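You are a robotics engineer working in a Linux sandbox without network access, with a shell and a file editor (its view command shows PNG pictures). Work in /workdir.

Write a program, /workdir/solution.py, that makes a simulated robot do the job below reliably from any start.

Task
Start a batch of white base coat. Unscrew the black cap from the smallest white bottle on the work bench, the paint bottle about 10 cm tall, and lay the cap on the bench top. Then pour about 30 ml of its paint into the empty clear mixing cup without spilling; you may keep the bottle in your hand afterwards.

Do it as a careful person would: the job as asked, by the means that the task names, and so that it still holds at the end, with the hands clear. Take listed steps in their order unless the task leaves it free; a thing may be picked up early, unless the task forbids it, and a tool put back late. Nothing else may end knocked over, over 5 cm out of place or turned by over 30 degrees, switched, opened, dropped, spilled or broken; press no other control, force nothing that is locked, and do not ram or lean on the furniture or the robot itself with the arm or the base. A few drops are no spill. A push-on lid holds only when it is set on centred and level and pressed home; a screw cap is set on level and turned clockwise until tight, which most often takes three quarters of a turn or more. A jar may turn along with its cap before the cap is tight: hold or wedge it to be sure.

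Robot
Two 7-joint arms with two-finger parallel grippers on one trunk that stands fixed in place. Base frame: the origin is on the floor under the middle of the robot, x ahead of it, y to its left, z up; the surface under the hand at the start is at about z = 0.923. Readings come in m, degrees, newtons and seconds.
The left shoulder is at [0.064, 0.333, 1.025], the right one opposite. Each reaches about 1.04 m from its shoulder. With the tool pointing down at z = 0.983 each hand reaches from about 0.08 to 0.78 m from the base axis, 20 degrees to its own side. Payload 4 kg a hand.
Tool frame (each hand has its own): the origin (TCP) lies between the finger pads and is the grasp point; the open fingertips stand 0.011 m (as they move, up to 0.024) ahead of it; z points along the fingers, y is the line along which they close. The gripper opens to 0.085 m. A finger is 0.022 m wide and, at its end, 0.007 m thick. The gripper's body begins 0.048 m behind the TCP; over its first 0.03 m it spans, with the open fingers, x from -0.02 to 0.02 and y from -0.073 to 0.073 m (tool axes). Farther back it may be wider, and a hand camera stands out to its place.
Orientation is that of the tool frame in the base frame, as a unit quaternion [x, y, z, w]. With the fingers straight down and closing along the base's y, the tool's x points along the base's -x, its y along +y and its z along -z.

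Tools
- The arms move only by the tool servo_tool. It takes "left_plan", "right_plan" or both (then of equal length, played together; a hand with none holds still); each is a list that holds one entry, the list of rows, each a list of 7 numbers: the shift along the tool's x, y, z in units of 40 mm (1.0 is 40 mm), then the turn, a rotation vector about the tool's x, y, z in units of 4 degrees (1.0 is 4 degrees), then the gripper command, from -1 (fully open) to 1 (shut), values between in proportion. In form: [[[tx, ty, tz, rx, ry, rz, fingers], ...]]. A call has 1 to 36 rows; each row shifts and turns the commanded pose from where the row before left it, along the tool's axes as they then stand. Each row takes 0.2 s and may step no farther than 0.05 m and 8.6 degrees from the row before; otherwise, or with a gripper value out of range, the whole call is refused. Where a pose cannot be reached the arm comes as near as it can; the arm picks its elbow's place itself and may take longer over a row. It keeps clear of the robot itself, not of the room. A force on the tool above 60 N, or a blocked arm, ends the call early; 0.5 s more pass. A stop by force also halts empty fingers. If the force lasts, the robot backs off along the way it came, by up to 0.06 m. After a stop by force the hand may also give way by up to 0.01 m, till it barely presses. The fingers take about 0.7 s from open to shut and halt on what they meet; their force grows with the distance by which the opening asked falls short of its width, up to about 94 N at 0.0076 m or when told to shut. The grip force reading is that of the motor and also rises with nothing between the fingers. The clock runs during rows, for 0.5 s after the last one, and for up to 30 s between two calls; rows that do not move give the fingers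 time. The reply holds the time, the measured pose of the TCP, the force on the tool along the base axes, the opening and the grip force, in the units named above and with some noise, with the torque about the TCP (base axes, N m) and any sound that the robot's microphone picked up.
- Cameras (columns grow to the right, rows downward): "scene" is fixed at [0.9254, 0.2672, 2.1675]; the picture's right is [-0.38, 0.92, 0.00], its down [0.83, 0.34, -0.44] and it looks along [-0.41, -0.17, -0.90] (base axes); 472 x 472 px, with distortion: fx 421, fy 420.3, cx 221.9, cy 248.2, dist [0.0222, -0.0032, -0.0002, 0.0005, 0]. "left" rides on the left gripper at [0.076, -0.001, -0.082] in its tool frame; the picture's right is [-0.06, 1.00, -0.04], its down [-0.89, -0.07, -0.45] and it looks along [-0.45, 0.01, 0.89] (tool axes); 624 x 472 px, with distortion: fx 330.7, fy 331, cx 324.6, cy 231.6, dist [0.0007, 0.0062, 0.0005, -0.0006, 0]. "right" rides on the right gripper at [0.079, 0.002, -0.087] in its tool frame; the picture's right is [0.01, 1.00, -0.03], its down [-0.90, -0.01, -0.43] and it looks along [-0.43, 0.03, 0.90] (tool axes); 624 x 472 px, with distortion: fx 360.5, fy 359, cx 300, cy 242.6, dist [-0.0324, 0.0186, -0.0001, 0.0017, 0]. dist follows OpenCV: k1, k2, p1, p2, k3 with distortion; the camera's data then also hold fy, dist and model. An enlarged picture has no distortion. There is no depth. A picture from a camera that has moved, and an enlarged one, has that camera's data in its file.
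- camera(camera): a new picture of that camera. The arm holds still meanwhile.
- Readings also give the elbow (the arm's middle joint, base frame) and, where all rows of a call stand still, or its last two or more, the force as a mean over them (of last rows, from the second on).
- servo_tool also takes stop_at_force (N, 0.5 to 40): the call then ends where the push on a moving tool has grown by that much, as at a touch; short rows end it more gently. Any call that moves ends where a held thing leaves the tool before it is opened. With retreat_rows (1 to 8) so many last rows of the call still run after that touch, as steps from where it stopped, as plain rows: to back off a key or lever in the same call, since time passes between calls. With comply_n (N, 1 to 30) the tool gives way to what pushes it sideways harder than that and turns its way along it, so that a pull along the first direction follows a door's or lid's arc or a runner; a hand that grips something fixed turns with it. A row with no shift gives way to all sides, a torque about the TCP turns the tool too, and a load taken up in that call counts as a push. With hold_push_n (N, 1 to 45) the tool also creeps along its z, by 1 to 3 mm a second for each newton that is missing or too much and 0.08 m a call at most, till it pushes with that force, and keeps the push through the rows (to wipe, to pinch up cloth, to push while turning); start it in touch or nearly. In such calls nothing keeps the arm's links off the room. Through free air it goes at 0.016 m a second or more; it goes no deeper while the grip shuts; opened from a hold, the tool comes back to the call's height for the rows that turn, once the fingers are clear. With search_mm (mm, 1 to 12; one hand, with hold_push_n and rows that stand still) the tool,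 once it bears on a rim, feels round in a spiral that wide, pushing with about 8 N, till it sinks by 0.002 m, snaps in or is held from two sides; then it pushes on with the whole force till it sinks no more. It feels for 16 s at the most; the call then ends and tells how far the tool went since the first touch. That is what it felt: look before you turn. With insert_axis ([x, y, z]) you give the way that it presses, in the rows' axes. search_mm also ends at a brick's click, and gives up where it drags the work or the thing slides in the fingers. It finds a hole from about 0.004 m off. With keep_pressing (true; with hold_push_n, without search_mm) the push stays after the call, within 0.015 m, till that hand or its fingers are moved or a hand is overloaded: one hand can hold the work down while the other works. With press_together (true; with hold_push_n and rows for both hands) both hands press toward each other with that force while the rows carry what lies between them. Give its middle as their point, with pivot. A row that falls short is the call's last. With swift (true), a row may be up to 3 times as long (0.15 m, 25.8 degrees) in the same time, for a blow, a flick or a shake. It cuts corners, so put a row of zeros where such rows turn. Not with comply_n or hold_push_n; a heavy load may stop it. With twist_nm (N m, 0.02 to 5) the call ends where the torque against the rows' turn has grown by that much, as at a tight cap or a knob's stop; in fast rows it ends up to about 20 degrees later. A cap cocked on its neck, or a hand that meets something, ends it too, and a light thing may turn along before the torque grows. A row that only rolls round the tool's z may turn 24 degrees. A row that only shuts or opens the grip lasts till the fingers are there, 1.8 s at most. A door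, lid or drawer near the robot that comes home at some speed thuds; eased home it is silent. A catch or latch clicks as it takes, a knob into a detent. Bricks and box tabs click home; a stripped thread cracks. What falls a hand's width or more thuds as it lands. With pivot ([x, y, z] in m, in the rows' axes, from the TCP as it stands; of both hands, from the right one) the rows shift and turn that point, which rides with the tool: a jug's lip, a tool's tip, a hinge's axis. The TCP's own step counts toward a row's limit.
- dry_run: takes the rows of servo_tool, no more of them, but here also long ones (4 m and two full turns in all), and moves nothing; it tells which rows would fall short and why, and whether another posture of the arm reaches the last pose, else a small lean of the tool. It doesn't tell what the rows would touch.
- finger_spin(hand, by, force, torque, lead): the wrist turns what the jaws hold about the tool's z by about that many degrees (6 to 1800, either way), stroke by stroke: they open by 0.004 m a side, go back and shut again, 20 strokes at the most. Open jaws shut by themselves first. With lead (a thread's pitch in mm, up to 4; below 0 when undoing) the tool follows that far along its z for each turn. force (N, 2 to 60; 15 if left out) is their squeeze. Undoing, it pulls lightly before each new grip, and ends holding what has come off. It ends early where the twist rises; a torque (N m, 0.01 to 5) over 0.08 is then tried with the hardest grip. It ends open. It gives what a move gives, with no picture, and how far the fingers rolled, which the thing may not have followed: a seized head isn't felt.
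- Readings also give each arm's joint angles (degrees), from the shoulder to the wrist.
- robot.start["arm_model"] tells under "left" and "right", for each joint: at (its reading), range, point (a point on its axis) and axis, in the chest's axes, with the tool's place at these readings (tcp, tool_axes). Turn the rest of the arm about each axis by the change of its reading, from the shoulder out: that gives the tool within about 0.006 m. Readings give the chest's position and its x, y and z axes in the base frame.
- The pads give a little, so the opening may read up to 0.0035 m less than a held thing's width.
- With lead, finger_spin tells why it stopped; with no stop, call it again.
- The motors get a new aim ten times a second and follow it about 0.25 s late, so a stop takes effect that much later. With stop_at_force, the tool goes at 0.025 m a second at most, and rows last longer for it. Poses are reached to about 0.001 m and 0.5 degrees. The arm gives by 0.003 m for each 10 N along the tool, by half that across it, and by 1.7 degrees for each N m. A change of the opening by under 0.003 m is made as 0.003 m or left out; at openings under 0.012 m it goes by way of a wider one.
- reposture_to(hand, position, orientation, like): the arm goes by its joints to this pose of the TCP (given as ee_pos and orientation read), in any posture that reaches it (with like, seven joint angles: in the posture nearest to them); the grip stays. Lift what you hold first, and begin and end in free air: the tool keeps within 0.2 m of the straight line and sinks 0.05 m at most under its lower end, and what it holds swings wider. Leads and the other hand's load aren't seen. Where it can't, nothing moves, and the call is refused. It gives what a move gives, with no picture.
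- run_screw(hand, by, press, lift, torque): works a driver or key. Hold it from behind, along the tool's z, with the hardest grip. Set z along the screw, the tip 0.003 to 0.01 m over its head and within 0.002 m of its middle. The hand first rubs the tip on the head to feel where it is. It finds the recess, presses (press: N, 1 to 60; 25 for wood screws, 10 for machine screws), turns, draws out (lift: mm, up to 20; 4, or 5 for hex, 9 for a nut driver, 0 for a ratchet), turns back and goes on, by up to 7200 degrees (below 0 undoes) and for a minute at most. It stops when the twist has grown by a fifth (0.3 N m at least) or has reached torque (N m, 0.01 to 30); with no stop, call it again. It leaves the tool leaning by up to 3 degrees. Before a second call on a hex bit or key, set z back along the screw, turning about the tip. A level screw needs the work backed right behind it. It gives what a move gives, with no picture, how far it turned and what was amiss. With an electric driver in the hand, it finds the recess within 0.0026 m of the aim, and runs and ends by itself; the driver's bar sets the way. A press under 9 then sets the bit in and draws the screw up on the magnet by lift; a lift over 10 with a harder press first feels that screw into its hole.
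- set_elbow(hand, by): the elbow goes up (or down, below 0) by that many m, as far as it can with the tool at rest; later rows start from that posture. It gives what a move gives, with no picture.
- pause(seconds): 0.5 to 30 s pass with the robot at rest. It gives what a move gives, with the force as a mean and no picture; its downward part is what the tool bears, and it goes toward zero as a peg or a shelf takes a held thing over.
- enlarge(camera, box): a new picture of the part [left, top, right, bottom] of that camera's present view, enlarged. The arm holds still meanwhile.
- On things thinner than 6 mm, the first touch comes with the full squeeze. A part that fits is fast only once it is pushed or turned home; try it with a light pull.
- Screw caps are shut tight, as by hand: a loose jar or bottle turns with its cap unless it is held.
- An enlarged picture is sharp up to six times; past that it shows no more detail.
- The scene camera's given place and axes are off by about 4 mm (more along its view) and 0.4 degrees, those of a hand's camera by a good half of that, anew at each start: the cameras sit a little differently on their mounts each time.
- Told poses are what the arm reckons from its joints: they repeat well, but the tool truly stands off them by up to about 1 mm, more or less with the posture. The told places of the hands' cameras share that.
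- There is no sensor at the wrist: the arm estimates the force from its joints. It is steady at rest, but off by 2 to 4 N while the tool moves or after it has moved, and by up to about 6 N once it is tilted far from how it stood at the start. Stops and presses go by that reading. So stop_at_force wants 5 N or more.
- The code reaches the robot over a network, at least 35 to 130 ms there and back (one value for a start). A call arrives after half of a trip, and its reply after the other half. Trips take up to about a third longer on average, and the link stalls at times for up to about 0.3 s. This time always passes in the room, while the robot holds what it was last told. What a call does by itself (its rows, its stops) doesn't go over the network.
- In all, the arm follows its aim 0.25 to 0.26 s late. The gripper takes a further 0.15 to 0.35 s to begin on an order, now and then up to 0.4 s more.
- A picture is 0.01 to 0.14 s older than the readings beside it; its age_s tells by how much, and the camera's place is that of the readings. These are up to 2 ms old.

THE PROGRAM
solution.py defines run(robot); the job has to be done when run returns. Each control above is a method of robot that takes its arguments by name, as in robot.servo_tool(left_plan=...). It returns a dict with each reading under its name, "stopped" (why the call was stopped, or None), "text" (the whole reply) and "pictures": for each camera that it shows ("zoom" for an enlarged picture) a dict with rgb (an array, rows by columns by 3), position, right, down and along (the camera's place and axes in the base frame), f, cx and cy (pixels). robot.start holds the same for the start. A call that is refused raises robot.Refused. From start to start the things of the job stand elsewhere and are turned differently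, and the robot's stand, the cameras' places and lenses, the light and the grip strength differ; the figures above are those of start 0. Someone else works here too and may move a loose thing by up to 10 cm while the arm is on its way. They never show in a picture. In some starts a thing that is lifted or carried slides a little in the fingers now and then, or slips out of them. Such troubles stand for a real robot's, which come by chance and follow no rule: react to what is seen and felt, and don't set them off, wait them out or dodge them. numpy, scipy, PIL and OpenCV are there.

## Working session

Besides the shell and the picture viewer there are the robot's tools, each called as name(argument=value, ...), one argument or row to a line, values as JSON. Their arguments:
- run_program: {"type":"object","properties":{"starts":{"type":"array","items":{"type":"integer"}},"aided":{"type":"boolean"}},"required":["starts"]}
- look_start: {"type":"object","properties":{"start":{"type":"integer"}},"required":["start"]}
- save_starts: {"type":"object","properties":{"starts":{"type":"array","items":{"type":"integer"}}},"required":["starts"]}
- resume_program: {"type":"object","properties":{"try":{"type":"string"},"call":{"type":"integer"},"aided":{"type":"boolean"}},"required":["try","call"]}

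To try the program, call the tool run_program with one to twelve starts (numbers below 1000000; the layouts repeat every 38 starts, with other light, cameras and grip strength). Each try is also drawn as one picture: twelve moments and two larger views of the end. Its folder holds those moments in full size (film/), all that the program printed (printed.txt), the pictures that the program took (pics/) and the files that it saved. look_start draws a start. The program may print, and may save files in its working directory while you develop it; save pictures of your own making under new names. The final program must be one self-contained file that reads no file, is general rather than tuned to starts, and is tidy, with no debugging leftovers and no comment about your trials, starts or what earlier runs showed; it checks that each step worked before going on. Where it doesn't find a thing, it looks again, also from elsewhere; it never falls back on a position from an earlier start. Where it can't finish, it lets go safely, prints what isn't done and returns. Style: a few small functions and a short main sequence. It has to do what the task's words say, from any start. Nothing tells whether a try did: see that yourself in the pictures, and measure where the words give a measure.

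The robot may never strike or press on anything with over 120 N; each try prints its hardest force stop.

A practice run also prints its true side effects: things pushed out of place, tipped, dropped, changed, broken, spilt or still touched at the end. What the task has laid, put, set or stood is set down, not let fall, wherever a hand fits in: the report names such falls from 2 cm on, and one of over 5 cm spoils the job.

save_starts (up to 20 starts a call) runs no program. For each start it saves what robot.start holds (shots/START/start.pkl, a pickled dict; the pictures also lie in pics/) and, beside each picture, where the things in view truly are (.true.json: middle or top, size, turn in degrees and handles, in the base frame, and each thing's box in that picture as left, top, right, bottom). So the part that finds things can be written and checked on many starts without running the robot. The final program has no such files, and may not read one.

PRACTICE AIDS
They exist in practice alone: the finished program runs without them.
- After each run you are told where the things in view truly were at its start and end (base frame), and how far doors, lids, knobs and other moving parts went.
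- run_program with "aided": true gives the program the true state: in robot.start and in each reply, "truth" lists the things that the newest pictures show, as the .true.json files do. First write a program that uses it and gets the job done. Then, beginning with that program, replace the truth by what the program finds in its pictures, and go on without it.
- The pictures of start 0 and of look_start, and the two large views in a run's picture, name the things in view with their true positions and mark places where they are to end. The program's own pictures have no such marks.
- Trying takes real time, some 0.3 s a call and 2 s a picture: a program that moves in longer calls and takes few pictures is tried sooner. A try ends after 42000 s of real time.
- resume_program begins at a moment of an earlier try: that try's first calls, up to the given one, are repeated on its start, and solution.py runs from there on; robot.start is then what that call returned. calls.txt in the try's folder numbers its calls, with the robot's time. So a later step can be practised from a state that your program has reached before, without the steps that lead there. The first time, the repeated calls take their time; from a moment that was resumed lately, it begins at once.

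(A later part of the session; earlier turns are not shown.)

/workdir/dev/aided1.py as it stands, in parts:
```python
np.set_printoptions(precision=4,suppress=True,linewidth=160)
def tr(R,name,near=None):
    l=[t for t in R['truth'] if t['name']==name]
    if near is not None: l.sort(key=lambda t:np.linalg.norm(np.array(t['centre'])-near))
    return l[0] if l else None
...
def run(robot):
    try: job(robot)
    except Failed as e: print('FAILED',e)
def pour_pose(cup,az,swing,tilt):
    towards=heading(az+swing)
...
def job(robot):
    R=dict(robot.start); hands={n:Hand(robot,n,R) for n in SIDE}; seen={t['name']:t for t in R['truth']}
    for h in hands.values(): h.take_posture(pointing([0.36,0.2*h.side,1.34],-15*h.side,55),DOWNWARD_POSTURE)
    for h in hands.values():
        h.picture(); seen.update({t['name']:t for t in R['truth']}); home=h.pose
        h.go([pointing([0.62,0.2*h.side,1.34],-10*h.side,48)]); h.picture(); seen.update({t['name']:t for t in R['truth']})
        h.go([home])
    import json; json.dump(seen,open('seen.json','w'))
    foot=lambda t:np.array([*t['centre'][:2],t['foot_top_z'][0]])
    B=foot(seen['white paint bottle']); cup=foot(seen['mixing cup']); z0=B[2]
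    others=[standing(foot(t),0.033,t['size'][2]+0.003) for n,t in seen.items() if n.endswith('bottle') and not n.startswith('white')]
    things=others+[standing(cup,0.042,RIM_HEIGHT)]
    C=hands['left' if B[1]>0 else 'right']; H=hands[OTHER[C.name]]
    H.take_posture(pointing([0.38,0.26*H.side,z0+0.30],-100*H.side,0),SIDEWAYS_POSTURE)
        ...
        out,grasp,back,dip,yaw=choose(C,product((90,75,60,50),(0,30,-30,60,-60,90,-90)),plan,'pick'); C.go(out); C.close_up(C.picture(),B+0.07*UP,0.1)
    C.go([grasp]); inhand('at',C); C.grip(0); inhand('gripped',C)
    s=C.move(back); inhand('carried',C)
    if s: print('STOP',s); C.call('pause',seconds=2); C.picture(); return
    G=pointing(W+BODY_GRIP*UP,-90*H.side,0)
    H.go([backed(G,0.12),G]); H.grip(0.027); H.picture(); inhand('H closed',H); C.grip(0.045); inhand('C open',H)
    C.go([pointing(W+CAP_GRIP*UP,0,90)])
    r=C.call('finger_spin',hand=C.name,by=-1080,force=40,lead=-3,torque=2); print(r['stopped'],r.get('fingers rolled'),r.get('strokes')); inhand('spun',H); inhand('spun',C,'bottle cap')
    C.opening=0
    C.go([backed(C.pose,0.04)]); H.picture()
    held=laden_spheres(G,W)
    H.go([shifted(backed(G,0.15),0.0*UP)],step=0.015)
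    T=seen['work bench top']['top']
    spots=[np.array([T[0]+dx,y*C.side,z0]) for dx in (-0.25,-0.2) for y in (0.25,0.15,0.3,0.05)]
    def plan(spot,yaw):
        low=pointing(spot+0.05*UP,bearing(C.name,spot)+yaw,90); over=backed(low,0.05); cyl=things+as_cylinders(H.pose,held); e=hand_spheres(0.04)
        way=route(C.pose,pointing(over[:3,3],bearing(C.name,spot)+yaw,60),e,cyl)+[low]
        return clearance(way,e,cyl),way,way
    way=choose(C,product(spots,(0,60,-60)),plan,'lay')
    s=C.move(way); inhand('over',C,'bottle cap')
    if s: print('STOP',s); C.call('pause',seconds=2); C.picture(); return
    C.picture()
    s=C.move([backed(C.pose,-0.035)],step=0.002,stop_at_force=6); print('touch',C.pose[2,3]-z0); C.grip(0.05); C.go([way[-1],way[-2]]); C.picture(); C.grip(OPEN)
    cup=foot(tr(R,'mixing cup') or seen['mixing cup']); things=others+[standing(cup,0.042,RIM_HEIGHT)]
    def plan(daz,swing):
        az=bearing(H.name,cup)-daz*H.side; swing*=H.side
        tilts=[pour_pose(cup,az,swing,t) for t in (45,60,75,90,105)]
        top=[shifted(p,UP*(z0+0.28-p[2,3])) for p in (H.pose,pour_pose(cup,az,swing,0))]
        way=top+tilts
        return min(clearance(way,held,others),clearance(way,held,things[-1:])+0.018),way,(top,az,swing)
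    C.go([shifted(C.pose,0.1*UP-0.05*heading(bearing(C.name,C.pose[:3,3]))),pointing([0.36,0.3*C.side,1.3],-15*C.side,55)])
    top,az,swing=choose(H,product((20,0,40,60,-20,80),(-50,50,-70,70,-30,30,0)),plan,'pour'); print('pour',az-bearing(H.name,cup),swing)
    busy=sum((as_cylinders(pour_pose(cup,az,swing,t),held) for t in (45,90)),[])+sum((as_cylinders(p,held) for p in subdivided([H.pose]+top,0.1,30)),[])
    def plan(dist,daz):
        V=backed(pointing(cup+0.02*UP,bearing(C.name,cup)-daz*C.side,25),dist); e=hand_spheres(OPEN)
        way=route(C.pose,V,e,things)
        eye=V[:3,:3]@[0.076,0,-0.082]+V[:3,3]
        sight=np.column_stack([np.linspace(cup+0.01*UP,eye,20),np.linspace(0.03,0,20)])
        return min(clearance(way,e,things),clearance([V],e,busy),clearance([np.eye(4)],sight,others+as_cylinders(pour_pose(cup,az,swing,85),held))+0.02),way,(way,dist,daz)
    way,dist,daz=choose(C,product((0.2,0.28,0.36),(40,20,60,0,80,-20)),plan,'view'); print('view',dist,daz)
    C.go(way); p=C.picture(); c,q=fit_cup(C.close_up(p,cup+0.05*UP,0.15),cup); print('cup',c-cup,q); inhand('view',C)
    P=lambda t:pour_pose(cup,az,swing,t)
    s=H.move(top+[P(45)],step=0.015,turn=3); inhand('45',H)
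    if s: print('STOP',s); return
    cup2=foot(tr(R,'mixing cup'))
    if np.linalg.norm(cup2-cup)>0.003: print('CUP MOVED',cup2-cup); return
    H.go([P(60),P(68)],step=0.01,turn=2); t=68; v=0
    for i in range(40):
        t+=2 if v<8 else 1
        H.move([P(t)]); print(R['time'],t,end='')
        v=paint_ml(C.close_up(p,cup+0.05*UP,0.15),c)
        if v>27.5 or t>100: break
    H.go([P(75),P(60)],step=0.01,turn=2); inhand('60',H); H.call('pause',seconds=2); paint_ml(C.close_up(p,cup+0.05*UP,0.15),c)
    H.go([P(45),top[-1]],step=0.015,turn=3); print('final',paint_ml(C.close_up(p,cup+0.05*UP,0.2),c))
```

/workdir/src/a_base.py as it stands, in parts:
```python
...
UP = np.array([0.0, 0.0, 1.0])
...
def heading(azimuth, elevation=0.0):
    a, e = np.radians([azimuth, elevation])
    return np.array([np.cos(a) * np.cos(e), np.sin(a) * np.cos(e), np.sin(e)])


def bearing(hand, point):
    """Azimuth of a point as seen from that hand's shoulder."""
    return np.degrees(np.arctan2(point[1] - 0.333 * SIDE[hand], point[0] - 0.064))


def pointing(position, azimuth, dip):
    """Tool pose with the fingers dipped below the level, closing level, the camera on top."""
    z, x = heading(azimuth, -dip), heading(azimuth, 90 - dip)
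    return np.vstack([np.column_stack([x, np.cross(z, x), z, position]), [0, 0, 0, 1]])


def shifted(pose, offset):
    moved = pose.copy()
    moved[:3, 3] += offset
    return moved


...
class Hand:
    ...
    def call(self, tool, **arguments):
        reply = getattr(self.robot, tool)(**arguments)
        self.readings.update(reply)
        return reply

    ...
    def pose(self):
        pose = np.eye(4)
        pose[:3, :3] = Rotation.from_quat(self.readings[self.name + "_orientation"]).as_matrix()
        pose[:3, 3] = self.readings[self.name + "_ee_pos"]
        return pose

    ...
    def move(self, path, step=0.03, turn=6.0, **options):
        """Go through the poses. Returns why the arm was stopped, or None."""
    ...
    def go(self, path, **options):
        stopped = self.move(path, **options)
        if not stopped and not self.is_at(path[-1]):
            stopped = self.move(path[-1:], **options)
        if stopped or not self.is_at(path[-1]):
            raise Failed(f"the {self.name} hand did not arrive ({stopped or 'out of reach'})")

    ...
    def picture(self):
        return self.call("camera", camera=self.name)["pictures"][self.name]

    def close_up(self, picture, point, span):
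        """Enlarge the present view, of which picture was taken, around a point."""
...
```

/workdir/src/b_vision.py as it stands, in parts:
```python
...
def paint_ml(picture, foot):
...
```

View /workdir/dev/m.png

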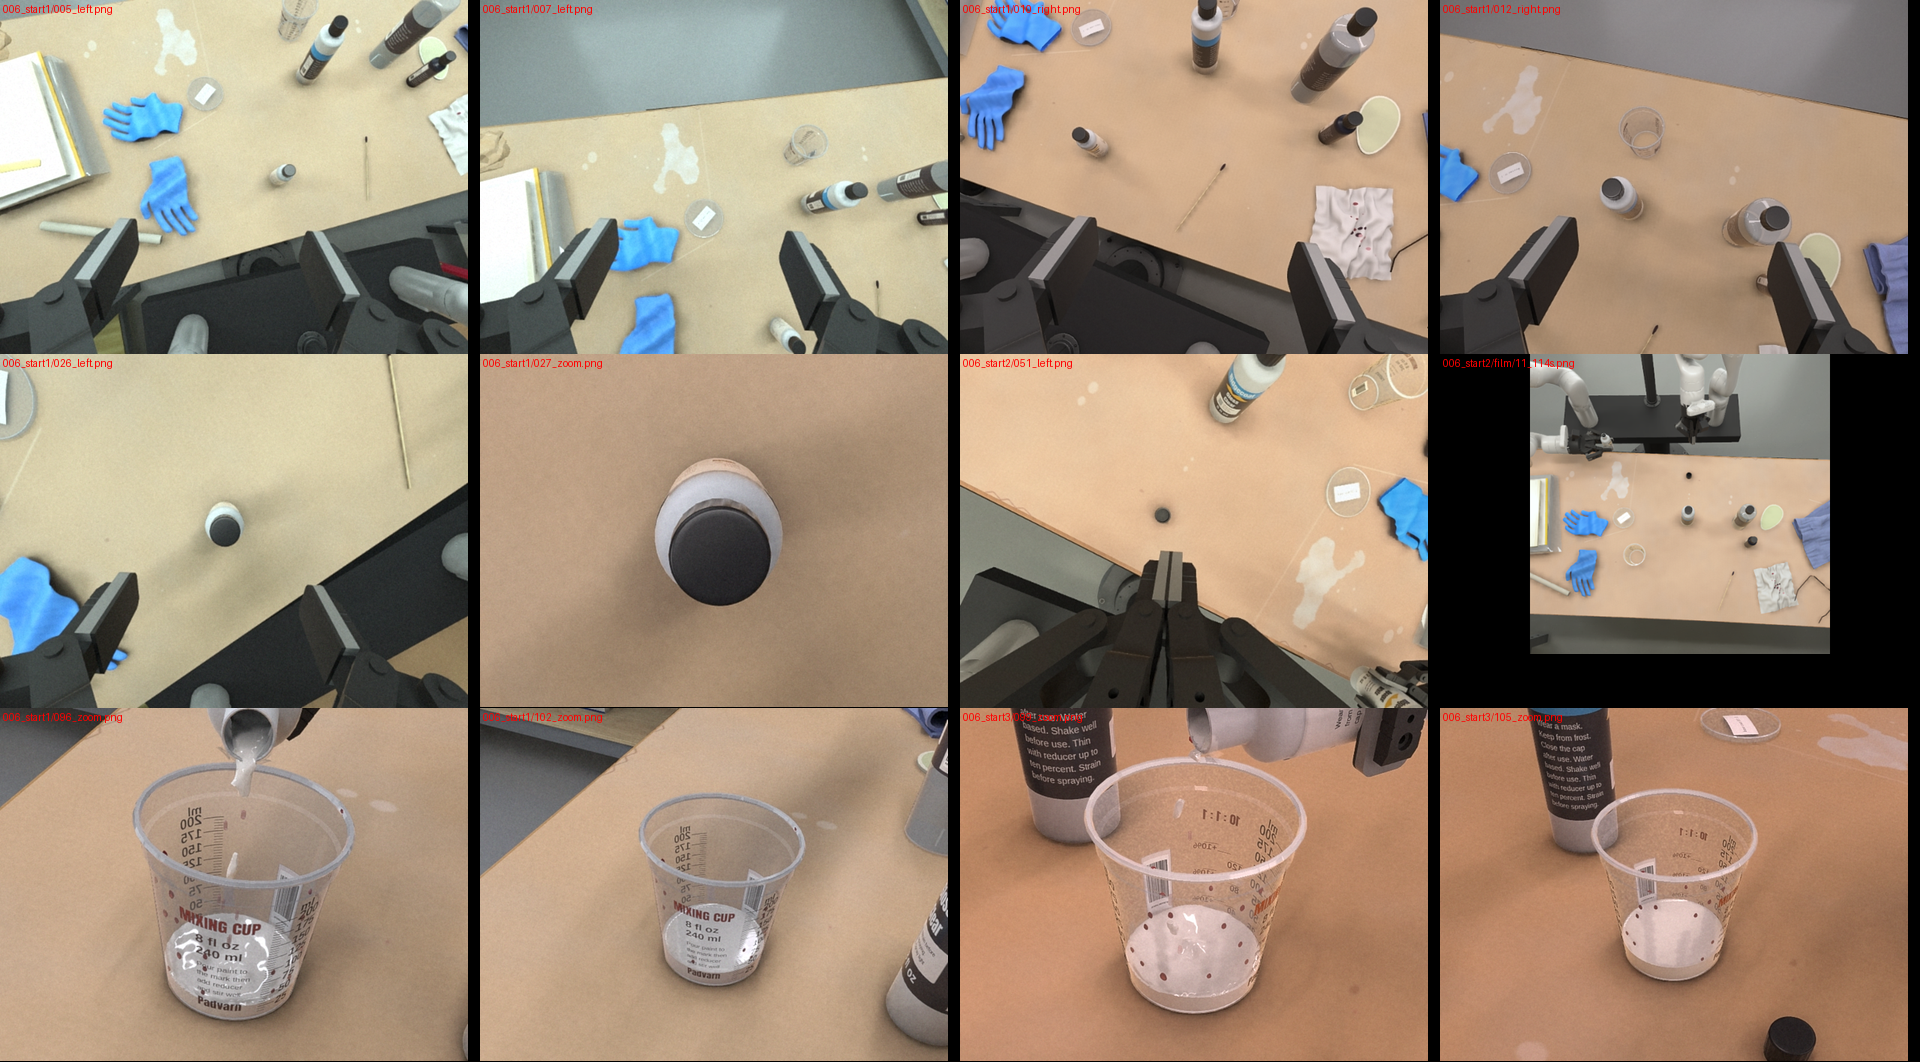

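```bash
cd /workdir; python3 - <<'E'
s=open('dev/aided1.py').read()
s=s.replace("def tr(R,","import builtins\ndef print(*a,**k):\n    with open('log.txt','a') as f: builtins.print(*a,**k,file=f)\ndef elbow(h):\n    z=h.readings[h.name+'_elbow'][2]; r=h.call('set_elbow',hand=h.name,by=0.2); print('  elbow',h.name,z,h.readings[h.name+'_elbow'],r['stopped'],r['time'])\ndef tr(R,",1)
s=s.replace("except Failed as e: print('FAILED',e)","except Failed as e: print('FAILED',e)\n    builtins.print(''.join(l for l in open('log.txt') if l.startswith(('FAILED','STOP','MOVED','CUP','final'))))")
s=s.replace("pointing([0.36,0.2*h.side,1.34],-15*h.side,55)","pointing([0.44,0.17*h.side,1.32],-15*h.side,48)").replace("pointing([0.62,0.2*h.side,1.34],-10*h.side,48)","pointing([0.64,0.17*h.side,1.30],-15*h.side,55)")
s=s.replace("    C.opening=0\n","    C.opening=0; elbow(C)\n").replace("C.go([way[-1],way[-2]]); C.picture()","C.go([way[-1],way[-2]]); elbow(C); C.picture()")
s=s.replace("pointing([0.36,0.3*C.side,1.3],-15*C.side,55)])","pointing([0.48,0.33*C.side,1.25],0,60)]); elbow(C)").replace("C.go(way); p=","C.go(way); elbow(C); p=")
s=s.replace("shifted(C.pose,0.1*UP-0.05*heading(bearing(C.name,C.pose[:3,3])))","shifted(C.pose,0.2*UP)")
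s=s.replace("for y in (0.25,0.15,0.3,0.05)]","for y in (0.1,0.15,0.05,0.0,0.2,0.25)]")
s=s.replace("if v>27.5 or t>100: break\n","""if v>20 or t>100: break
    for i in range(6):
        for k in range(2):
            H.call('pause',seconds=1.5); print(R['time'],round(t,1),round(np.degrees(np.arccos(H.pose[2,0])),1),end=''); v=paint_ml(C.close_up(p,cup+0.05*UP,0.15),c)
        if v>28.5: break
        t+=(30-v)/3.2; H.move([P(t)])
""").replace("H.go([P(60),P(68)],step=0.01,turn=2); t=68","H.go([P(60),P(72)],step=0.01,turn=2); t=72")
open('dev/aided1.py','w').write(s)
E
cat src/a_base.py src/b_vision.py dev/aided1.py > solution.py
```

```text
(no output)
```

run_program(
  starts=[4,5,6,7,8,9,10,11,12,13,14,15],
  aided=true,
)

```text
start 4: the program ran to its end; ended at 166 s after 104 calls; force stops 0; side effects: none; picture: runs/007_start4/film.png
truly, at the start (base frame, m): white paint bottle middle [0.73, -0.064, 0.974], turned -25.0 degrees; work bench top top [0.584, 0.114, 0.926], turned -95.0 degrees; mixing cup middle [0.389, -0.029, 0.967], turned 23.0 degrees; bottle cap middle [0.555, 0.146, 1.084], turned -138.0 degrees; gloss clear bottle middle [0.555, 0.146, 1.008], turned -138.0 degrees; bottle cap middle [0.569, 0.341, 1.121], turned -143.0 degrees; paper slip middle [0.519, -0.141, 0.929], its own corners [[0.492, -0.127, 0.928], [0.522, -0.17, 0.928], [0.545, -0.154, 0.928], [0.515, -0.111, 0.928]], 100% lying open; cup lid middle [0.519, -0.141, 0.929], turned -95.0 degrees; nitrile glove middle [0.538, -0.3, 0.936]; reducer bottle middle [0.569, 0.341, 1.027], turned -143.0 degrees; bottle cap middle [0.73, -0.064, 1.017], turned -25.0 degrees
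truly, at the end (base frame, m): white paint bottle middle [0.385, -0.02, 1.224], turned -25.0 degrees; work bench top top [0.584, 0.114, 0.926], turned -95.0 degrees; mixing cup middle [0.389, -0.029, 0.967], turned 23.0 degrees; bottle cap middle [0.334, -0.15, 0.934], turned -133.0 degrees; paper slip middle [0.519, -0.141, 0.929], its own corners [[0.492, -0.127, 0.928], [0.522, -0.17, 0.928], [0.545, -0.154, 0.928], [0.515, -0.111, 0.928]], 100% lying open; cup lid middle [0.519, -0.141, 0.929], turned -95.0 degrees; nitrile glove middle [0.538, -0.3, 0.936]; bottle cap middle [0.555, 0.146, 1.084], turned -138.0 degrees; gloss clear bottle middle [0.555, 0.146, 1.008], turned -138.0 degrees; nitrile glove middle [0.734, -0.299, 0.937]; tracing pad middle [0.491, -0.575, 0.964], turned -87.0 degrees; wrapped panel pack middle [0.489, -0.568, 0.943], turned -89.0 degrees; sketch pad middle [0.497, -0.585, 0.974], turned -89.0 degrees; bottle cap middle [0.569, 0.341, 1.121], turned -143.0 degrees; plastic bag middle [0.26, -0.627, 0.959]; stir stick middle [0.581, -0.597, 0.983], turned -99.0 degrees
final 33.369191071266485

start 5: the program ran to its end; ended at 165 s after 89 calls; force stops 0; side effects: none; picture: runs/007_start5/film.png
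truly, at the start (base frame, m): white paint bottle middle [0.406, -0.134, 0.961], turned -167.0 degrees; work bench top top [0.546, 0.148, 0.913], turned -90.0 degrees; mixing cup middle [0.689, 0.113, 0.954], turned 3.0 degrees; bottle cap middle [0.406, -0.134, 1.005], turned -167.0 degrees; bottle cap middle [0.523, 0.16, 1.072], turned -118.0 degrees; gloss clear bottle middle [0.523, 0.16, 0.996], turned -118.0 degrees; paper slip middle [0.503, -0.112, 0.916], its own corners [[0.476, -0.101, 0.915], [0.509, -0.141, 0.915], [0.53, -0.123, 0.915], [0.497, -0.083, 0.915]], 100% lying open; cup lid middle [0.503, -0.112, 0.916], turned -90.0 degrees; bottle cap middle [0.522, 0.373, 1.109], turned -101.0 degrees; nitrile glove middle [0.536, -0.269, 0.923]; reducer bottle middle [0.522, 0.373, 1.014], turned -101.0 degrees
truly, at the end (base frame, m): white paint bottle middle [0.695, 0.12, 1.212], turned 153.0 degrees; work bench top top [0.546, 0.148, 0.913], turned -90.0 degrees; mixing cup middle [0.689, 0.113, 0.954], turned 3.0 degrees; paper slip middle [0.503, -0.112, 0.916], its own corners [[0.476, -0.101, 0.915], [0.509, -0.141, 0.915], [0.53, -0.123, 0.915], [0.497, -0.083, 0.915]], 100% lying open; cup lid middle [0.503, -0.112, 0.916], turned -90.0 degrees; bottle cap middle [0.523, 0.16, 1.072], turned -118.0 degrees; nitrile glove middle [0.73, -0.251, 0.924]; nitrile glove middle [0.536, -0.269, 0.923]; gloss clear bottle middle [0.523, 0.16, 0.996], turned -118.0 degrees; cotton swab middle [0.698, 0.235, 0.914], turned 11.0 degrees; bottle cap middle [0.522, 0.373, 1.109], turned -101.0 degrees; reducer bottle middle [0.522, 0.373, 1.014], turned -101.0 degrees; bottle cap middle [0.295, -0.099, 0.921], turned 87.0 degrees; masking film roll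 middle [0.776, -0.407, 0.922], turned -22.0 degrees; candy paint bottle middle [0.584, 0.421, 0.961], turned -156.0 degrees
final 34.27145327452766

start 6: the program ran to its end; ended at 160 s after 88 calls; force stops 0; side effects: none; picture: runs/007_start6/film.png
truly, at the start (base frame, m): white paint bottle middle [0.412, -0.071, 0.967], turned 129.0 degrees; work bench top top [0.566, 0.147, 0.919], turned -91.0 degrees; mixing cup middle [0.359, 0.098, 0.96], turned -101.0 degrees; bottle cap middle [0.535, 0.163, 1.078], turned -90.0 degrees; bottle cap middle [0.412, -0.071, 1.011], turned 129.0 degrees; gloss clear bottle middle [0.535, 0.163, 1.002], turned -90.0 degrees; bottle cap middle [0.529, 0.371, 1.115], turned -29.0 degrees; reducer bottle middle [0.529, 0.371, 1.02], turned -29.0 degrees; paper slip middle [0.517, -0.112, 0.922], its own corners [[0.489, -0.1, 0.921], [0.522, -0.141, 0.921], [0.544, -0.123, 0.921], [0.511, -0.083, 0.921]], 100% lying open; cup lid middle [0.517, -0.112, 0.922], turned -91.0 degrees; nitrile glove middle [0.546, -0.269, 0.93]
truly, at the end (base frame, m): white paint bottle middle [0.357, 0.107, 1.215], turned 102.0 degrees; work bench top top [0.566, 0.147, 0.919], turned -91.0 degrees; mixing cup middle [0.359, 0.098, 0.96], turned -101.0 degrees; bottle cap middle [0.315, -0.1, 0.927], turned 24.0 degrees; paper slip middle [0.517, -0.112, 0.922], its own corners [[0.489, -0.1, 0.921], [0.522, -0.141, 0.921], [0.544, -0.123, 0.921], [0.511, -0.083, 0.921]], 100% lying open; cup lid middle [0.517, -0.112, 0.922], turned -91.0 degrees; bottle cap middle [0.535, 0.163, 1.078], turned -90.0 degrees; nitrile glove middle [0.546, -0.269, 0.93]; gloss clear bottle middle [0.535, 0.163, 1.002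], turned -90.0 degrees; bottle cap middle [0.529, 0.371, 1.115], turned -29.0 degrees; reducer bottle middle [0.529, 0.371, 1.02], turned -29.0 degrees; nitrile glove middle [0.741, -0.257, 0.93]
final 35.32723275753108

start 7: the program ran to its end; ended at 168 s after 107 calls; force stops 0; side effects: none; picture: runs/007_start7/film.png
truly, at the start (base frame, m): white paint bottle middle [0.728, -0.154, 0.961], turned -44.0 degrees; work bench top top [0.581, 0.148, 0.912], turned -91.0 degrees; mixing cup middle [0.717, 0.099, 0.953], turned 75.0 degrees; bottle cap middle [0.535, 0.177, 1.071], turned -109.0 degrees; gloss clear bottle middle [0.535, 0.177, 0.995], turned -109.0 degrees; paper slip middle [0.533, -0.111, 0.915], its own corners [[0.506, -0.099, 0.914], [0.539, -0.14, 0.914], [0.561, -0.122, 0.914], [0.528, -0.082, 0.914]], 100% lying open; cup lid middle [0.533, -0.111, 0.915], turned -91.0 degrees; bottle cap middle [0.554, 0.386, 1.108], turned -134.0 degrees; nitrile glove middle [0.564, -0.268, 0.923]; reducer bottle middle [0.554, 0.386, 1.014], turned -134.0 degrees
truly, at the end (base frame, m): white paint bottle middle [0.708, 0.094, 1.212], turned 34.0 degrees; work bench top top [0.581, 0.148, 0.912], turned -91.0 degrees; mixing cup middle [0.717, 0.099, 0.953], turned 75.0 degrees; paper slip middle [0.533, -0.111, 0.915], its own corners [[0.506, -0.099, 0.914], [0.539, -0.14, 0.914], [0.561, -0.122, 0.914], [0.528, -0.082, 0.914]], 100% lying open; cup lid middle [0.533, -0.111, 0.915], turned -91.0 degrees; nitrile glove middle [0.564, -0.268, 0.923]; nitrile glove middle [0.759, -0.254, 0.924]; bottle cap middle [0.535, 0.177, 1.071], turned -109.0 degrees; gloss clear bottle middle [0.535, 0.177, 0.995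], turned -109.0 degrees; masking film roll middle [0.802, -0.411, 0.921], turned -23.0 degrees; bottle cap middle [0.554, 0.386, 1.108], turned -134.0 degrees; bottle cap middle [0.331, -0.099, 0.921], turned -136.0 degrees; cotton swab middle [0.812, 0.305, 0.914], turned -39.0 degrees; reducer bottle middle [0.554, 0.386, 1.014], turned -134.0 degrees; bottle cap middle [0.623, 0.42, 1.004], turned -128.0 degrees; candy paint bottle middle [0.623, 0.42, 0.961], turned -128.0 degrees
final 33.364427040534736

start 8: the program ran to its end; ended at 164 s after 104 calls; force stops 0; side effects: none; picture: runs/007_start8/film.png
truly, at the start (base frame, m): white paint bottle middle [0.744, -0.212, 0.978], turned -164.0 degrees; work bench top top [0.55, 0.103, 0.929], turned -91.0 degrees; mixing cup middle [0.382, -0.096, 0.97], turned 42.0 degrees; bottle cap middle [0.515, 0.112, 1.088], turned -75.0 degrees; gloss clear bottle middle [0.515, 0.112, 1.012], turned -75.0 degrees; bottle cap middle [0.514, 0.335, 1.125], turned -124.0 degrees; nitrile glove middle [0.535, -0.313, 0.94]; paper slip middle [0.504, -0.156, 0.932], its own corners [[0.476, -0.145, 0.931], [0.509, -0.185, 0.931], [0.531, -0.167, 0.931], [0.498, -0.127, 0.931]], 100% lying open; cup lid middle [0.504, -0.156, 0.933], turned -91.0 degrees; reducer bottle middle [0.514, 0.335, 1.031], turned -124.0 degrees; tracing pad middle [0.508, -0.585, 0.965], turned -82.0 degrees; sketch pad middle [0.514, -0.595, 0.975], turned -84.0 degrees; wrapped panel pack middle [0.505, -0.585, 0.946], turned -85.0 degrees; plastic bag middle [0.281, -0.661, 0.963]; bottle cap middle [0.595, 0.369, 1.021], turned -126.0 degrees
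truly, at the end (base frame, m): white paint bottle middle [0.38, -0.087, 1.228], turned -156.0 degrees; work bench top top [0.55, 0.103, 0.929], turned -91.0 degrees; mixing cup middle [0.382, -0.096, 0.97], turned 42.0 degrees; nitrile glove middle [0.535, -0.313, 0.94]; paper slip middle [0.504, -0.156, 0.932], its own corners [[0.476, -0.145, 0.931], [0.509, -0.185, 0.931], [0.531, -0.167, 0.931], [0.498, -0.127, 0.931]], 100% lying open; cup lid middle [0.504, -0.156, 0.933], turned -91.0 degrees; bottle cap middle [0.515, 0.112, 1.088], turned -75.0 degrees; bottle cap middle [0.3, -0.001, 0.938], turned 122.0 degrees; gloss clear bottle middle [0.515, 0.112, 1.012], turned -75.0 degrees; tracing pad middle [0.508, -0.585, 0.965], turned -82.0 degrees; sketch pad middle [0.514, -0.595, 0.975], turned -84.0 degrees; wrapped panel pack middle [0.505, -0.585, 0.946], turned -85.0 degrees; plastic bag middle [0.281, -0.661, 0.963]; nitrile glove middle [0.73, -0.298, 0.941]; stir stick middle [0.598, -0.599, 0.984], turned -94.0 degrees
final 34.4218959416409

start 9: the program ran to its end; ended at 158 s after 81 calls; force stops 0; side effects: none; picture: runs/007_start9/film.png
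truly, at the start (base frame, m): white paint bottle middle [0.416, -0.096, 0.974], turned -45.0 degrees; work bench top top [0.57, 0.159, 0.925], turned -87.0 degrees; mixing cup middle [0.298, 0.012, 0.966], turned -9.0 degrees; bottle cap middle [0.416, -0.096, 1.017], turned -45.0 degrees; bottle cap middle [0.543, 0.174, 1.084], turned -47.0 degrees; gloss clear bottle middle [0.543, 0.174, 1.008], turned -47.0 degrees; bottle cap middle [0.53, 0.401, 1.121], turned -57.0 degrees; paper slip middle [0.541, -0.102, 0.928], its own corners [[0.513, -0.093, 0.927], [0.548, -0.131, 0.927], [0.569, -0.111, 0.927], [0.533, -0.074, 0.927]], 100% lying open; cup lid middle [0.541, -0.102, 0.928], turned -87.0 degrees; nitrile glove middle [0.582, -0.257, 0.936]; reducer bottle middle [0.53, 0.401, 1.027], turned -57.0 degrees; bottle cap middle [0.606, 0.429, 1.017], turned -68.0 degrees
truly, at the end (base frame, m): white paint bottle middle [0.297, 0.02, 1.226], turned -63.0 degrees; work bench top top [0.57, 0.159, 0.925], turned -87.0 degrees; mixing cup middle [0.298, 0.012, 0.966], turned -9.0 degrees; bottle cap middle [0.32, -0.099, 0.934], turned -156.0 degrees; paper slip middle [0.541, -0.102, 0.928], its own corners [[0.513, -0.093, 0.927], [0.548, -0.131, 0.927], [0.569, -0.111, 0.927], [0.533, -0.074, 0.927]], 100% lying open; cup lid middle [0.541, -0.102, 0.928], turned -87.0 degrees; nitrile glove middle [0.582, -0.257, 0.936]; bottle cap middle [0.543, 0.174, 1.084], turned -47.0 degrees; gloss clear bottle middle [0.543, 0.174, 1.008], turned -47.0 degrees
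final 29.164503622648514

start 10: the program ran to its end; ended at 165 s after 93 calls; force stops 0; side effects: none; picture: runs/007_start10/film.png
truly, at the start (base frame, m): white paint bottle middle [0.402, -0.209, 0.96], turned 111.0 degrees; work bench top top [0.603, 0.113, 0.912], turned -94.0 degrees; mixing cup middle [0.676, 0.098, 0.953], turned -124.0 degrees; bottle cap middle [0.576, 0.145, 1.071], turned -81.0 degrees; bottle cap middle [0.402, -0.209, 1.004], turned 111.0 degrees; gloss clear bottle middle [0.576, 0.145, 0.995], turned -81.0 degrees; bottle cap middle [0.573, 0.346, 1.108], turned -46.0 degrees; nitrile glove middle [0.567, -0.302, 0.923]; paper slip middle [0.544, -0.144, 0.915], its own corners [[0.517, -0.131, 0.914], [0.548, -0.173, 0.914], [0.571, -0.156, 0.914], [0.54, -0.115, 0.914]], 100% lying open; cup lid middle [0.544, -0.144, 0.915], turned -94.0 degrees; reducer bottle middle [0.573, 0.346, 1.013], turned -46.0 degrees; tracing pad middle [0.525, -0.576, 0.949], turned -86.0 degrees; sketch pad middle [0.532, -0.586, 0.96], turned -87.0 degrees; plastic bag middle [0.296, -0.636, 0.946]; wrapped panel pack middle [0.524, -0.572, 0.929], turned -88.0 degrees; bottle cap middle [0.663, 0.381, 1.004], turned -165.0 degrees
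truly, at the end (base frame, m): white paint bottle middle [0.679, 0.106, 1.208], turned 79.0 degrees; work bench top top [0.603, 0.113, 0.912], turned -94.0 degrees; mixing cup middle [0.676, 0.098, 0.953], turned -124.0 degrees; paper slip middle [0.544, -0.144, 0.915], its own corners [[0.517, -0.131, 0.914], [0.548, -0.173, 0.914], [0.571, -0.156, 0.914], [0.54, -0.115, 0.914]], 100% lying open; cup lid middle [0.544, -0.144, 0.915], turned -94.0 degrees; bottle cap middle [0.576, 0.145, 1.071], turned -81.0 degrees; gloss clear bottle middle [0.576, 0.145, 0.995], turned -81.0 degrees; nitrile glove middle [0.567, -0.302, 0.923]; bottle cap middle [0.573, 0.346, 1.108], turned -46.0 degrees; nitrile glove middle [0.762, -0.297, 0.923]; bottle cap middle [0.353, -0.1, 0.92], turned 10.0 degrees; reducer bottle middle [0.573, 0.346, 1.013], turned -46.0 degrees; cotton swab middle [0.839, 0.189, 0.914], turned 7.0 degrees; bottle cap middle [0.663, 0.381, 1.004], turned -165.0 degrees; candy paint bottle middle [0.663, 0.381, 0.96], turned -165.0 degrees; masking film roll middle [0.799, -0.455, 0.921], turned -26.0 degrees
final 33.96957425723406

start 11: the program ran to its end; ended at 174 s after 92 calls; force stops 0; side effects: none; picture: runs/007_start11/film.png
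truly, at the start (base frame, m): white paint bottle middle [0.406, -0.072, 0.967], turned -107.0 degrees; work bench top top [0.589, 0.099, 0.919], turned -86.0 degrees; mixing cup middle [0.727, 0.095, 0.96], turned 54.0 degrees; bottle cap middle [0.406, -0.072, 1.011], turned -107.0 degrees; bottle cap middle [0.566, 0.121, 1.078], turned -99.0 degrees; bottle cap middle [0.534, 0.328, 1.115], turned -75.0 degrees; gloss clear bottle middle [0.566, 0.121, 1.002], turned -99.0 degrees; reducer bottle middle [0.534, 0.328, 1.02], turned -75.0 degrees; paper slip middle [0.565, -0.163, 0.922], its own corners [[0.537, -0.154, 0.921], [0.573, -0.191, 0.921], [0.593, -0.172, 0.921], [0.557, -0.134, 0.921]], 100% lying open; cup lid middle [0.565, -0.163, 0.922], turned -86.0 degrees; bottle cap middle [0.623, 0.374, 1.011], turned -90.0 degrees; nitrile glove middle [0.609, -0.317, 0.93]; candy paint bottle middle [0.623, 0.374, 0.967], turned -90.0 degrees; sanding pad middle [0.506, 0.436, 0.921], turned 3.0 degrees
truly, at the end (base frame, m): white paint bottle middle [0.729, 0.102, 1.217], turned -134.0 degrees; work bench top top [0.589, 0.099, 0.919], turned -86.0 degrees; mixing cup middle [0.727, 0.095, 0.96], turned 54.0 degrees; paper slip middle [0.565, -0.163, 0.922], its own corners [[0.537, -0.154, 0.921], [0.573, -0.191, 0.921], [0.593, -0.172, 0.921], [0.557, -0.134, 0.921]], 100% lying open; cup lid middle [0.565, -0.163, 0.922], turned -86.0 degrees; bottle cap middle [0.566, 0.121, 1.078], turned -99.0 degrees; gloss clear bottle middle [0.566, 0.121, 1.002], turned -99.0 degrees; nitrile glove middle [0.802, -0.285, 0.93]; nitrile glove middle [0.609, -0.317, 0.93]; bottle cap middle [0.534, 0.328, 1.115], turned -75.0 degrees; cotton swab middle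 [0.841, 0.237, 0.92], turned 21.0 degrees; bottle cap middle [0.34, -0.101, 0.927], turned 137.0 degrees; reducer bottle middle [0.534, 0.328, 1.02], turned -75.0 degrees; candy paint bottle middle [0.623, 0.374, 0.967], turned -90.0 degrees; masking film roll middle [0.86, -0.437, 0.927], turned -18.0 degrees
final 32.61300558555706

start 12: the program ran to its end; ended at 175 s after 102 calls; force stops 0; side effects: none; picture: runs/007_start12/film.png
truly, at the start (base frame, m): white paint bottle middle [0.702, -0.013, 0.966], turned 33.0 degrees; work bench top top [0.908, 0.068, 0.918], turned -97.0 degrees; mixing cup middle [0.614, 0.048, 0.959], turned -34.0 degrees; bottle cap middle [0.702, -0.013, 1.01], turned 33.0 degrees
truly, at the end (base frame, m): white paint bottle middle [0.608, 0.054, 1.217], turned 50.0 degrees; work bench top top [0.908, 0.068, 0.918], turned -97.0 degrees; mixing cup middle [0.614, 0.048, 0.959], turned -34.0 degrees; bottle cap middle [0.658, -0.099, 0.926], turned -91.0 degrees; bottle cap middle [0.865, 0.093, 1.077], turned -153.0 degrees; paper slip middle [0.836, -0.184, 0.921], its own corners [[0.81, -0.171, 0.92], [0.838, -0.214, 0.92], [0.862, -0.198, 0.92], [0.833, -0.155, 0.92]], 100% lying open; cup lid middle [0.836, -0.184, 0.921], turned -97.0 degrees; gloss clear bottle middle [0.865, 0.093, 1.001], turned -153.0 degrees; nitrile glove middle [0.85, -0.344, 0.929]; bottle cap middle [0.89, 0.301, 1.114], turned -148.0 degrees; reducer bottle middle [0.89, 0.301, 1.019], turned -148.0 degrees
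final 33.5165573607537

start 13: the program ran to its end; ended at 177 s after 117 calls; force stops 0; side effects: none; picture: runs/007_start13/film.png
truly, at the start (base frame, m): white paint bottle middle [0.75, -0.106, 0.959], turned 180.0 degrees; work bench top top [0.927, 0.164, 0.911], turned -87.0 degrees; mixing cup middle [0.719, 0.087, 0.952], turned 146.0 degrees
truly, at the end (base frame, m): white paint bottle middle [0.721, 0.095, 1.21], turned 171.0 degrees; work bench top top [0.927, 0.164, 0.911], turned -87.0 degrees; mixing cup middle [0.719, 0.087, 0.952], turned 146.0 degrees; bottle cap middle [0.678, -0.149, 0.919], turned 58.0 degrees; bottle cap middle [0.899, 0.185, 1.07], turned -101.0 degrees; paper slip middle [0.897, -0.097, 0.914], its own corners [[0.869, -0.088, 0.913], [0.905, -0.126, 0.913], [0.925, -0.106, 0.913], [0.89, -0.068, 0.913]], 100% lying open; cup lid middle [0.897, -0.097, 0.914], turned -87.0 degrees; gloss clear bottle middle [0.899, 0.185, 0.994], turned -101.0 degrees; nitrile glove middle [0.938, -0.252, 0.922]; bottle cap middle [0.899, 0.396, 1.107], turned -141.0 degrees; reducer bottle middle [0.899, 0.396, 1.012], turned -141.0 degrees
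final 35.47986269751965

start 14: the program ran to its end; ended at 71 s after 33 calls; force stops 0; side effects: none; picture: runs/007_start14/film.png
truly, at the start (base frame, m): white paint bottle middle [0.484, 0.157, 0.96], turned -4.0 degrees; work bench top top [0.595, -0.103, 0.912], turned 96.0 degrees; mixing cup middle [0.78, -0.119, 0.953], turned -142.0 degrees; bottle cap middle [0.484, 0.157, 1.004], turned -4.0 degrees; bottle cap middle [0.632, -0.131, 1.071], turned 144.0 degrees; nitrile glove middle [0.368, 0.273, 0.923]; gloss clear bottle middle [0.632, -0.131, 0.995], turned 144.0 degrees; cotton swab middle [0.452, -0.301, 0.914], turned 115.0 degrees; masking film roll middle [0.305, 0.422, 0.92], turned 164.0 degrees; bottle cap middle [0.656, -0.342, 1.108], turned 95.0 degrees; nitrile glove middle [0.559, 0.312, 0.923]; paper slip middle [0.609, 0.159, 0.915], its own corners [[0.638, 0.152, 0.914], [0.6, 0.187, 0.914], [0.581, 0.167, 0.914], [0.618, 0.131, 0.914]], 100% lying open; cup lid middle [0.609, 0.159, 0.915], turned 96.0 degrees; bottle cap middle [0.582, -0.397, 1.004], turned 136.0 degrees; reducer bottle middle [0.656, -0.342, 1.013], turned 95.0 degrees
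truly, at the end (base frame, m): white paint bottle middle [0.379, 0.0, 1.077], turned 21.0 degrees; work bench top top [0.595, -0.103, 0.912], turned 96.0 degrees; mixing cup middle [0.78, -0.119, 0.953], turned -142.0 degrees; bottle cap middle [0.38, 0.0, 1.121], turned 21.0 degrees; bottle cap middle [0.632, -0.131, 1.071], turned 144.0 degrees; gloss clear bottle middle [0.632, -0.131, 0.995], turned 144.0 degrees; nitrile glove middle [0.368, 0.273, 0.923]; paper slip middle [0.609, 0.159, 0.915], its own corners [[0.638, 0.152, 0.914], [0.6, 0.187, 0.914], [0.581, 0.167, 0.914], [0.618, 0.131, 0.914]], 100% lying open; cup lid middle [0.609, 0.159, 0.915], turned 96.0 degrees; cotton swab middle [0.452, -0.301, 0.914], turned 115.0 degrees; nitrile glove middle [0.559, 0.312, 0.923]; bottle cap middle [0.656, -0.342, 1.108], turned 95.0 degrees; reducer bottle middle [0.656, -0.342, 1.013], turned 95.0 degrees
FAILED the left hand did not arrive (stopped in row 2 (left hand): the held thing left the tool; the commanded pose is now the measured one)

start 15: the program ran to its end; ended at 177 s after 86 calls; force stops 0; side effects: none; picture: runs/007_start15/film.png
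truly, at the start (base frame, m): white paint bottle middle [0.431, 0.127, 0.96], turned 60.0 degrees; work bench top top [0.571, 0.114, 0.912], turned -96.0 degrees; mixing cup middle [0.742, 0.107, 0.953], turned -140.0 degrees; bottle cap middle [0.558, 0.351, 1.108], turned -117.0 degrees; bottle cap middle [0.524, 0.14, 1.071], turned -116.0 degrees; bottle cap middle [0.431, 0.127, 1.004], turned 60.0 degrees; reducer bottle middle [0.558, 0.351, 1.013], turned -117.0 degrees; paper slip middle [0.503, -0.14, 0.915], its own corners [[0.477, -0.126, 0.914], [0.506, -0.169, 0.914], [0.529, -0.153, 0.914], [0.5, -0.11, 0.914]], 100% lying open; cup lid middle [0.503, -0.14, 0.915], turned -96.0 degrees; gloss clear bottle middle [0.524, 0.14, 0.995], turned -116.0 degrees; bottle cap middle [0.657, 0.376, 1.004], turned -148.0 degrees; nitrile glove middle [0.52, -0.299, 0.923]; candy paint bottle middle [0.657, 0.376, 0.96], turned -148.0 degrees; sanding pad middle [0.608, 0.478, 0.914], turned -91.0 degrees
truly, at the end (base frame, m): white paint bottle middle [0.742, 0.093, 1.198], turned 73.0 degrees; work bench top top [0.571, 0.114, 0.912], turned -96.0 degrees; mixing cup middle [0.742, 0.107, 0.953], turned -140.0 degrees; bottle cap middle [0.657, 0.376, 1.004], turned -148.0 degrees; candy paint bottle middle [0.657, 0.376, 0.96], turned -148.0 degrees; reducer bottle middle [0.558, 0.351, 1.013], turned -117.0 degrees; bottle cap middle [0.558, 0.351, 1.108], turned -117.0 degrees; cotton swab middle [0.731, 0.25, 0.913], turned -45.0 degrees; sanding pad middle [0.608, 0.478, 0.914], turned -91.0 degrees; paper towel middle [0.82, 0.461, 0.922], its own corners [[0.724, 0.523, 0.919], [0.747, 0.384, 0.916], [0.916, 0.393, 0.912], [0.889, 0.543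, 0.912]], 82% lying open; bottle cap middle [0.524, 0.14, 1.071], turned -116.0 degrees; gloss clear bottle middle [0.524, 0.14, 0.995], turned -116.0 degrees; right glasses arm middle [0.883, 0.544, 0.918], turned to -0.0 degrees (shut 84.0, open 0.0); reading glasses middle [0.836, 0.618, 0.926], turned -106.0 degrees; light towel middle [0.594, 0.709, 0.919], its own corners [[0.444, 0.801, 0.914], [0.561, 0.567, 0.913], [0.758, 0.62, 0.913], [0.656, 0.851, 0.924]], 52% lying open; left glasses arm middle [0.915, 0.657, 0.918], turned to 0.0 degrees (shut 86.0, open 0.0)
truly, parts that move: right glasses arm turns from 84 (shut) to 0 (open) degrees: -0 at the start, -0 to -0 on the way, -0 at the end; left glasses arm turns from 86 (shut) to 0 (open) degrees: 0 at the start, 0 to 0 on the way, 0 at the end
final 34.873819185341034
```

```bash
cd /workdir; cat runs/007_start14/log.txt | cut -c1-120; for s in 4 5 6 7 8 9 10 11 12 13 15; do echo -n "$s: "; grep -E "^(gripped|carried|C open|spun|over|45|60) " runs/007_start$s/log.txt | sed -E 's/.*array\(\[(.*)\]\), ([0-9]+)\).*/\1|\2/; s/[. ]//g' | tr '\n' ' '; grep -E "^(pick|pour|view 0|touch)" runs/007_start$s/log.txt | cut -c1-17| tr '\n' ';'; echo; done; grep -A30 "^45" runs/007_start6/log.txt;  grep -A30 "^45" runs/007_start9/log.txt; grep elbow runs/007_start6/log.txt
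```

```text
pick left 75 0
at 41.5 left gap 0.0851 (array([-12.,  -1.,  60.]), 0) [ 13  12 -10 100   3  53  -2]
gripped 43.3 left gap 0.0244 (array([-12.,  -1.,  59.]), 0) [ 13  12 -10 100   3  53  -2]
carried 46.5 left gap 0.0244 (array([-15.,  -1.,  72.]), 1) [ 40  14 -19  74  17  85 -59]
H closed 51.9 right gap 0.0331 (array([4., 0., 2.]), 1) [-26  42 -40 129  91 -64 -16]
C open 53.4 right gap 0.0331 (array([4., 0., 1.]), 1) [-26  42 -40 129  91 -64 -16]
the grip shut on nothing -1.0 1
spun 69.2 right gap 0.0331 (array([ 4., -0.,  1.]), 1) [-26  42 -40 129  91 -64 -16]
spun 69.2 left gap 0.0 (array([ 1.,  0., 32.]), 1) [ 36  22 -17  61   6  99 -57]
  elbow left 1.416 [0.1891, 0.2449, 1.416] None 70.2
FAILED the left hand did not arrive (stopped in row 2 (left hand): the held thing left the tool; the commanded pose is n
4: -28,-0,49|0 -29,0,49|0 19,0,-1|0 19,-0,-1|0 -1,0,15|1 0,-0,15|1 19,1,-1|45 19,1,-0|60 pick right 50 0;touch 0.024399999;pour -19.99999999;view 0.2 40;
5: -12,-0,59|0 -12,-0,59|0 19,0,1|0 20,0,0|0 1,-0,16|0 1,-1,16|1 20,0,1|45 20,-0,0|60 pick right 75 0;touch 0.0242;pour -80.0 -30;view 0.2 40;
6: -12,0,59|0 -12,-1,59|1 18,0,1|1 17,0,1|0 0,0,17|0 0,0,15|1 17,0,1|46 17,-0,1|63 pick right 75 0;touch 0.023599999;pour -40.0 0;view 0.2 40;
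7: -28,-1,50|1 -28,-1,50|1 21,0,-0|1 20,0,-1|0 -1,0,15|1 1,1,15|1 20,-0,-1|44 20,-0,-1|59 pick right 50 0;touch 0.023899999;pour 20.0 30;view 0.28 40;
8: -27,-0,51|0 -28,-0,51|0 18,0,-1|0 18,0,-1|0 0,0,17|0 0,-1,17|0 18,0,-0|45 19,-0,-1|60 pick right 50 0;touch 0.025499999;pour -20.0 0;view 0.2 40;
9: -11,-0,59|0 -12,-1,59|0 19,-1,-0|0 19,-1,0|0 -0,0,17|0 0,-0,17|0 20,-0,0|46 20,-0,-0|61 pick right 75 0;touch 0.0252;pour -20.0 0;view 0.2 40;
10: -11,0,60|0 -11,0,60|0 16,-0,1|0 16,-0,1|0 -0,1,20|0 -0,1,19|0 16,-0,1|45 16,0,1|60 pick right 75 0;touch 0.028299999;pour -80.0 0;view 0.2 40;
11: -13,1,60|0 -12,0,60|0 17,0,2|1 18,-0,2|0 1,-1,18|0 0,0,19|1 19,0,1|45 18,0,2|60 pick right 75 0;touch 0.026699999;pour -60.0 -30;view 0.2 40;
12: -28,-1,49|1 -28,-1,50|1 20,1,0|1 19,-0,-0|0 0,0,16|1 -0,0,15|1 20,-0,0|45 20,-0,0|61 pick right 50 0;touch 0.024299999;pour -20.0 0;view 0.2 40;
13: -29,-0,50|0 -29,0,50|0 18,0,1|0 18,1,0|0 -1,-0,17|1 -0,0,16|1 19,0,0|45 18,-0,-0|60 pick right 50 0;touch 0.024799999;pour -60.0 -30;view 0.2 40;
15: -12,-0,59|0 -11,-0,59|1 19,-1,2|1 19,-1,1|1 1,-0,16|1 -0,-1,16|0 10,-1,-2|45 8,-0,-3|64 pick left 75 0;touch 0.024399999;pour 40.0 30;view 0.28 60;
45 127.9 left gap 0.0328 (array([17.,  0.,  1.]), 46) [-51  -2 -41 123 129 -69 -67]
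133.0 74   level [0.  0.3] [0.128 0.137]
133.9 76   level [0.  0.6] [0.137 0.139]
134.8 78   level [0.  0.6] [0.14  0.128]
135.8 80   level [0.  0.6] [0.113 0.118]
136.8 82   level [0.  0.8] [0.045 0.101]
138.8 84   level [ 8.2 13.9] [0.053 0.064]
139.8 85   level [15.6 15.1] [0.092 0.098]
140.9 86   level [13.  16.2] [0.093 0.071]
141.9 87   level [15.9 20.9] [0.09  0.078]
142.8 88   level [15.9 21.8] [0.093 0.07 ]
144.5 89   level [24.4 29.2] [0.101 0.102]
146.7 89 88.8   level [26.2 30.7] [0.104 0.089]
148.9 89 88.8   level [27.7 31.3] [0.1   0.098]
60 152.6 left gap 0.0328 (array([17., -0.,  1.]), 63) [  77  -13   62  121  161  -53 -106]
   level [34.  36.1] [0.108 0.12 ]
   level [34.3 36.4] [0.098 0.112]
final 35.32723275753108
45 128.7 left gap 0.0336 (array([20., -0.,  0.]), 46) [-71 -35 -47 130 113 -94 -67]
133.2 74   level [0.  0.8] [0.146 0.132]
134.2 76   level [0.  0.8] [0.146 0.133]
135.2 78   level [0.  0.8] [0.146 0.13 ]
136.2 80   level [0.  0.8] [0.099 0.125]
137.2 82   level [0.  5.6] [0.095 0.101]
138.2 84   level [ 9.  12.7] [0.052 0.101]
139.2 85   level [11.3 16.5] [0.072 0.077]
140.2 86   level [15.9 20.3] [0.079 0.079]
141.2 87   level [21.2 22.3] [0.067 0.085]
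143.4 87 86.5   level [20.  25.3] [0.087 0.082]
145.7 87 86.5   level [27.4 29.8] [0.078 0.105]
60 149.3 left gap 0.0336 (array([20., -0., -0.]), 61) [-53 -27 -54 123 127 -74 -89]
   level [28.  30.4] [0.079 0.108]
   level [28.  30.4] [0.067 0.103]
final 29.164503622648514
  elbow right 1.385 [0.2571, -0.28, 1.3929] None 85.6
  elbow right 1.443 [0.0992, -0.3549, 1.4428] None 105.5
  elbow right 1.4419 [0.022, -0.2901, 1.4421] None 113.9
  elbow right 1.4051 [0.22, -0.389, 1.4088] None 121.3
```

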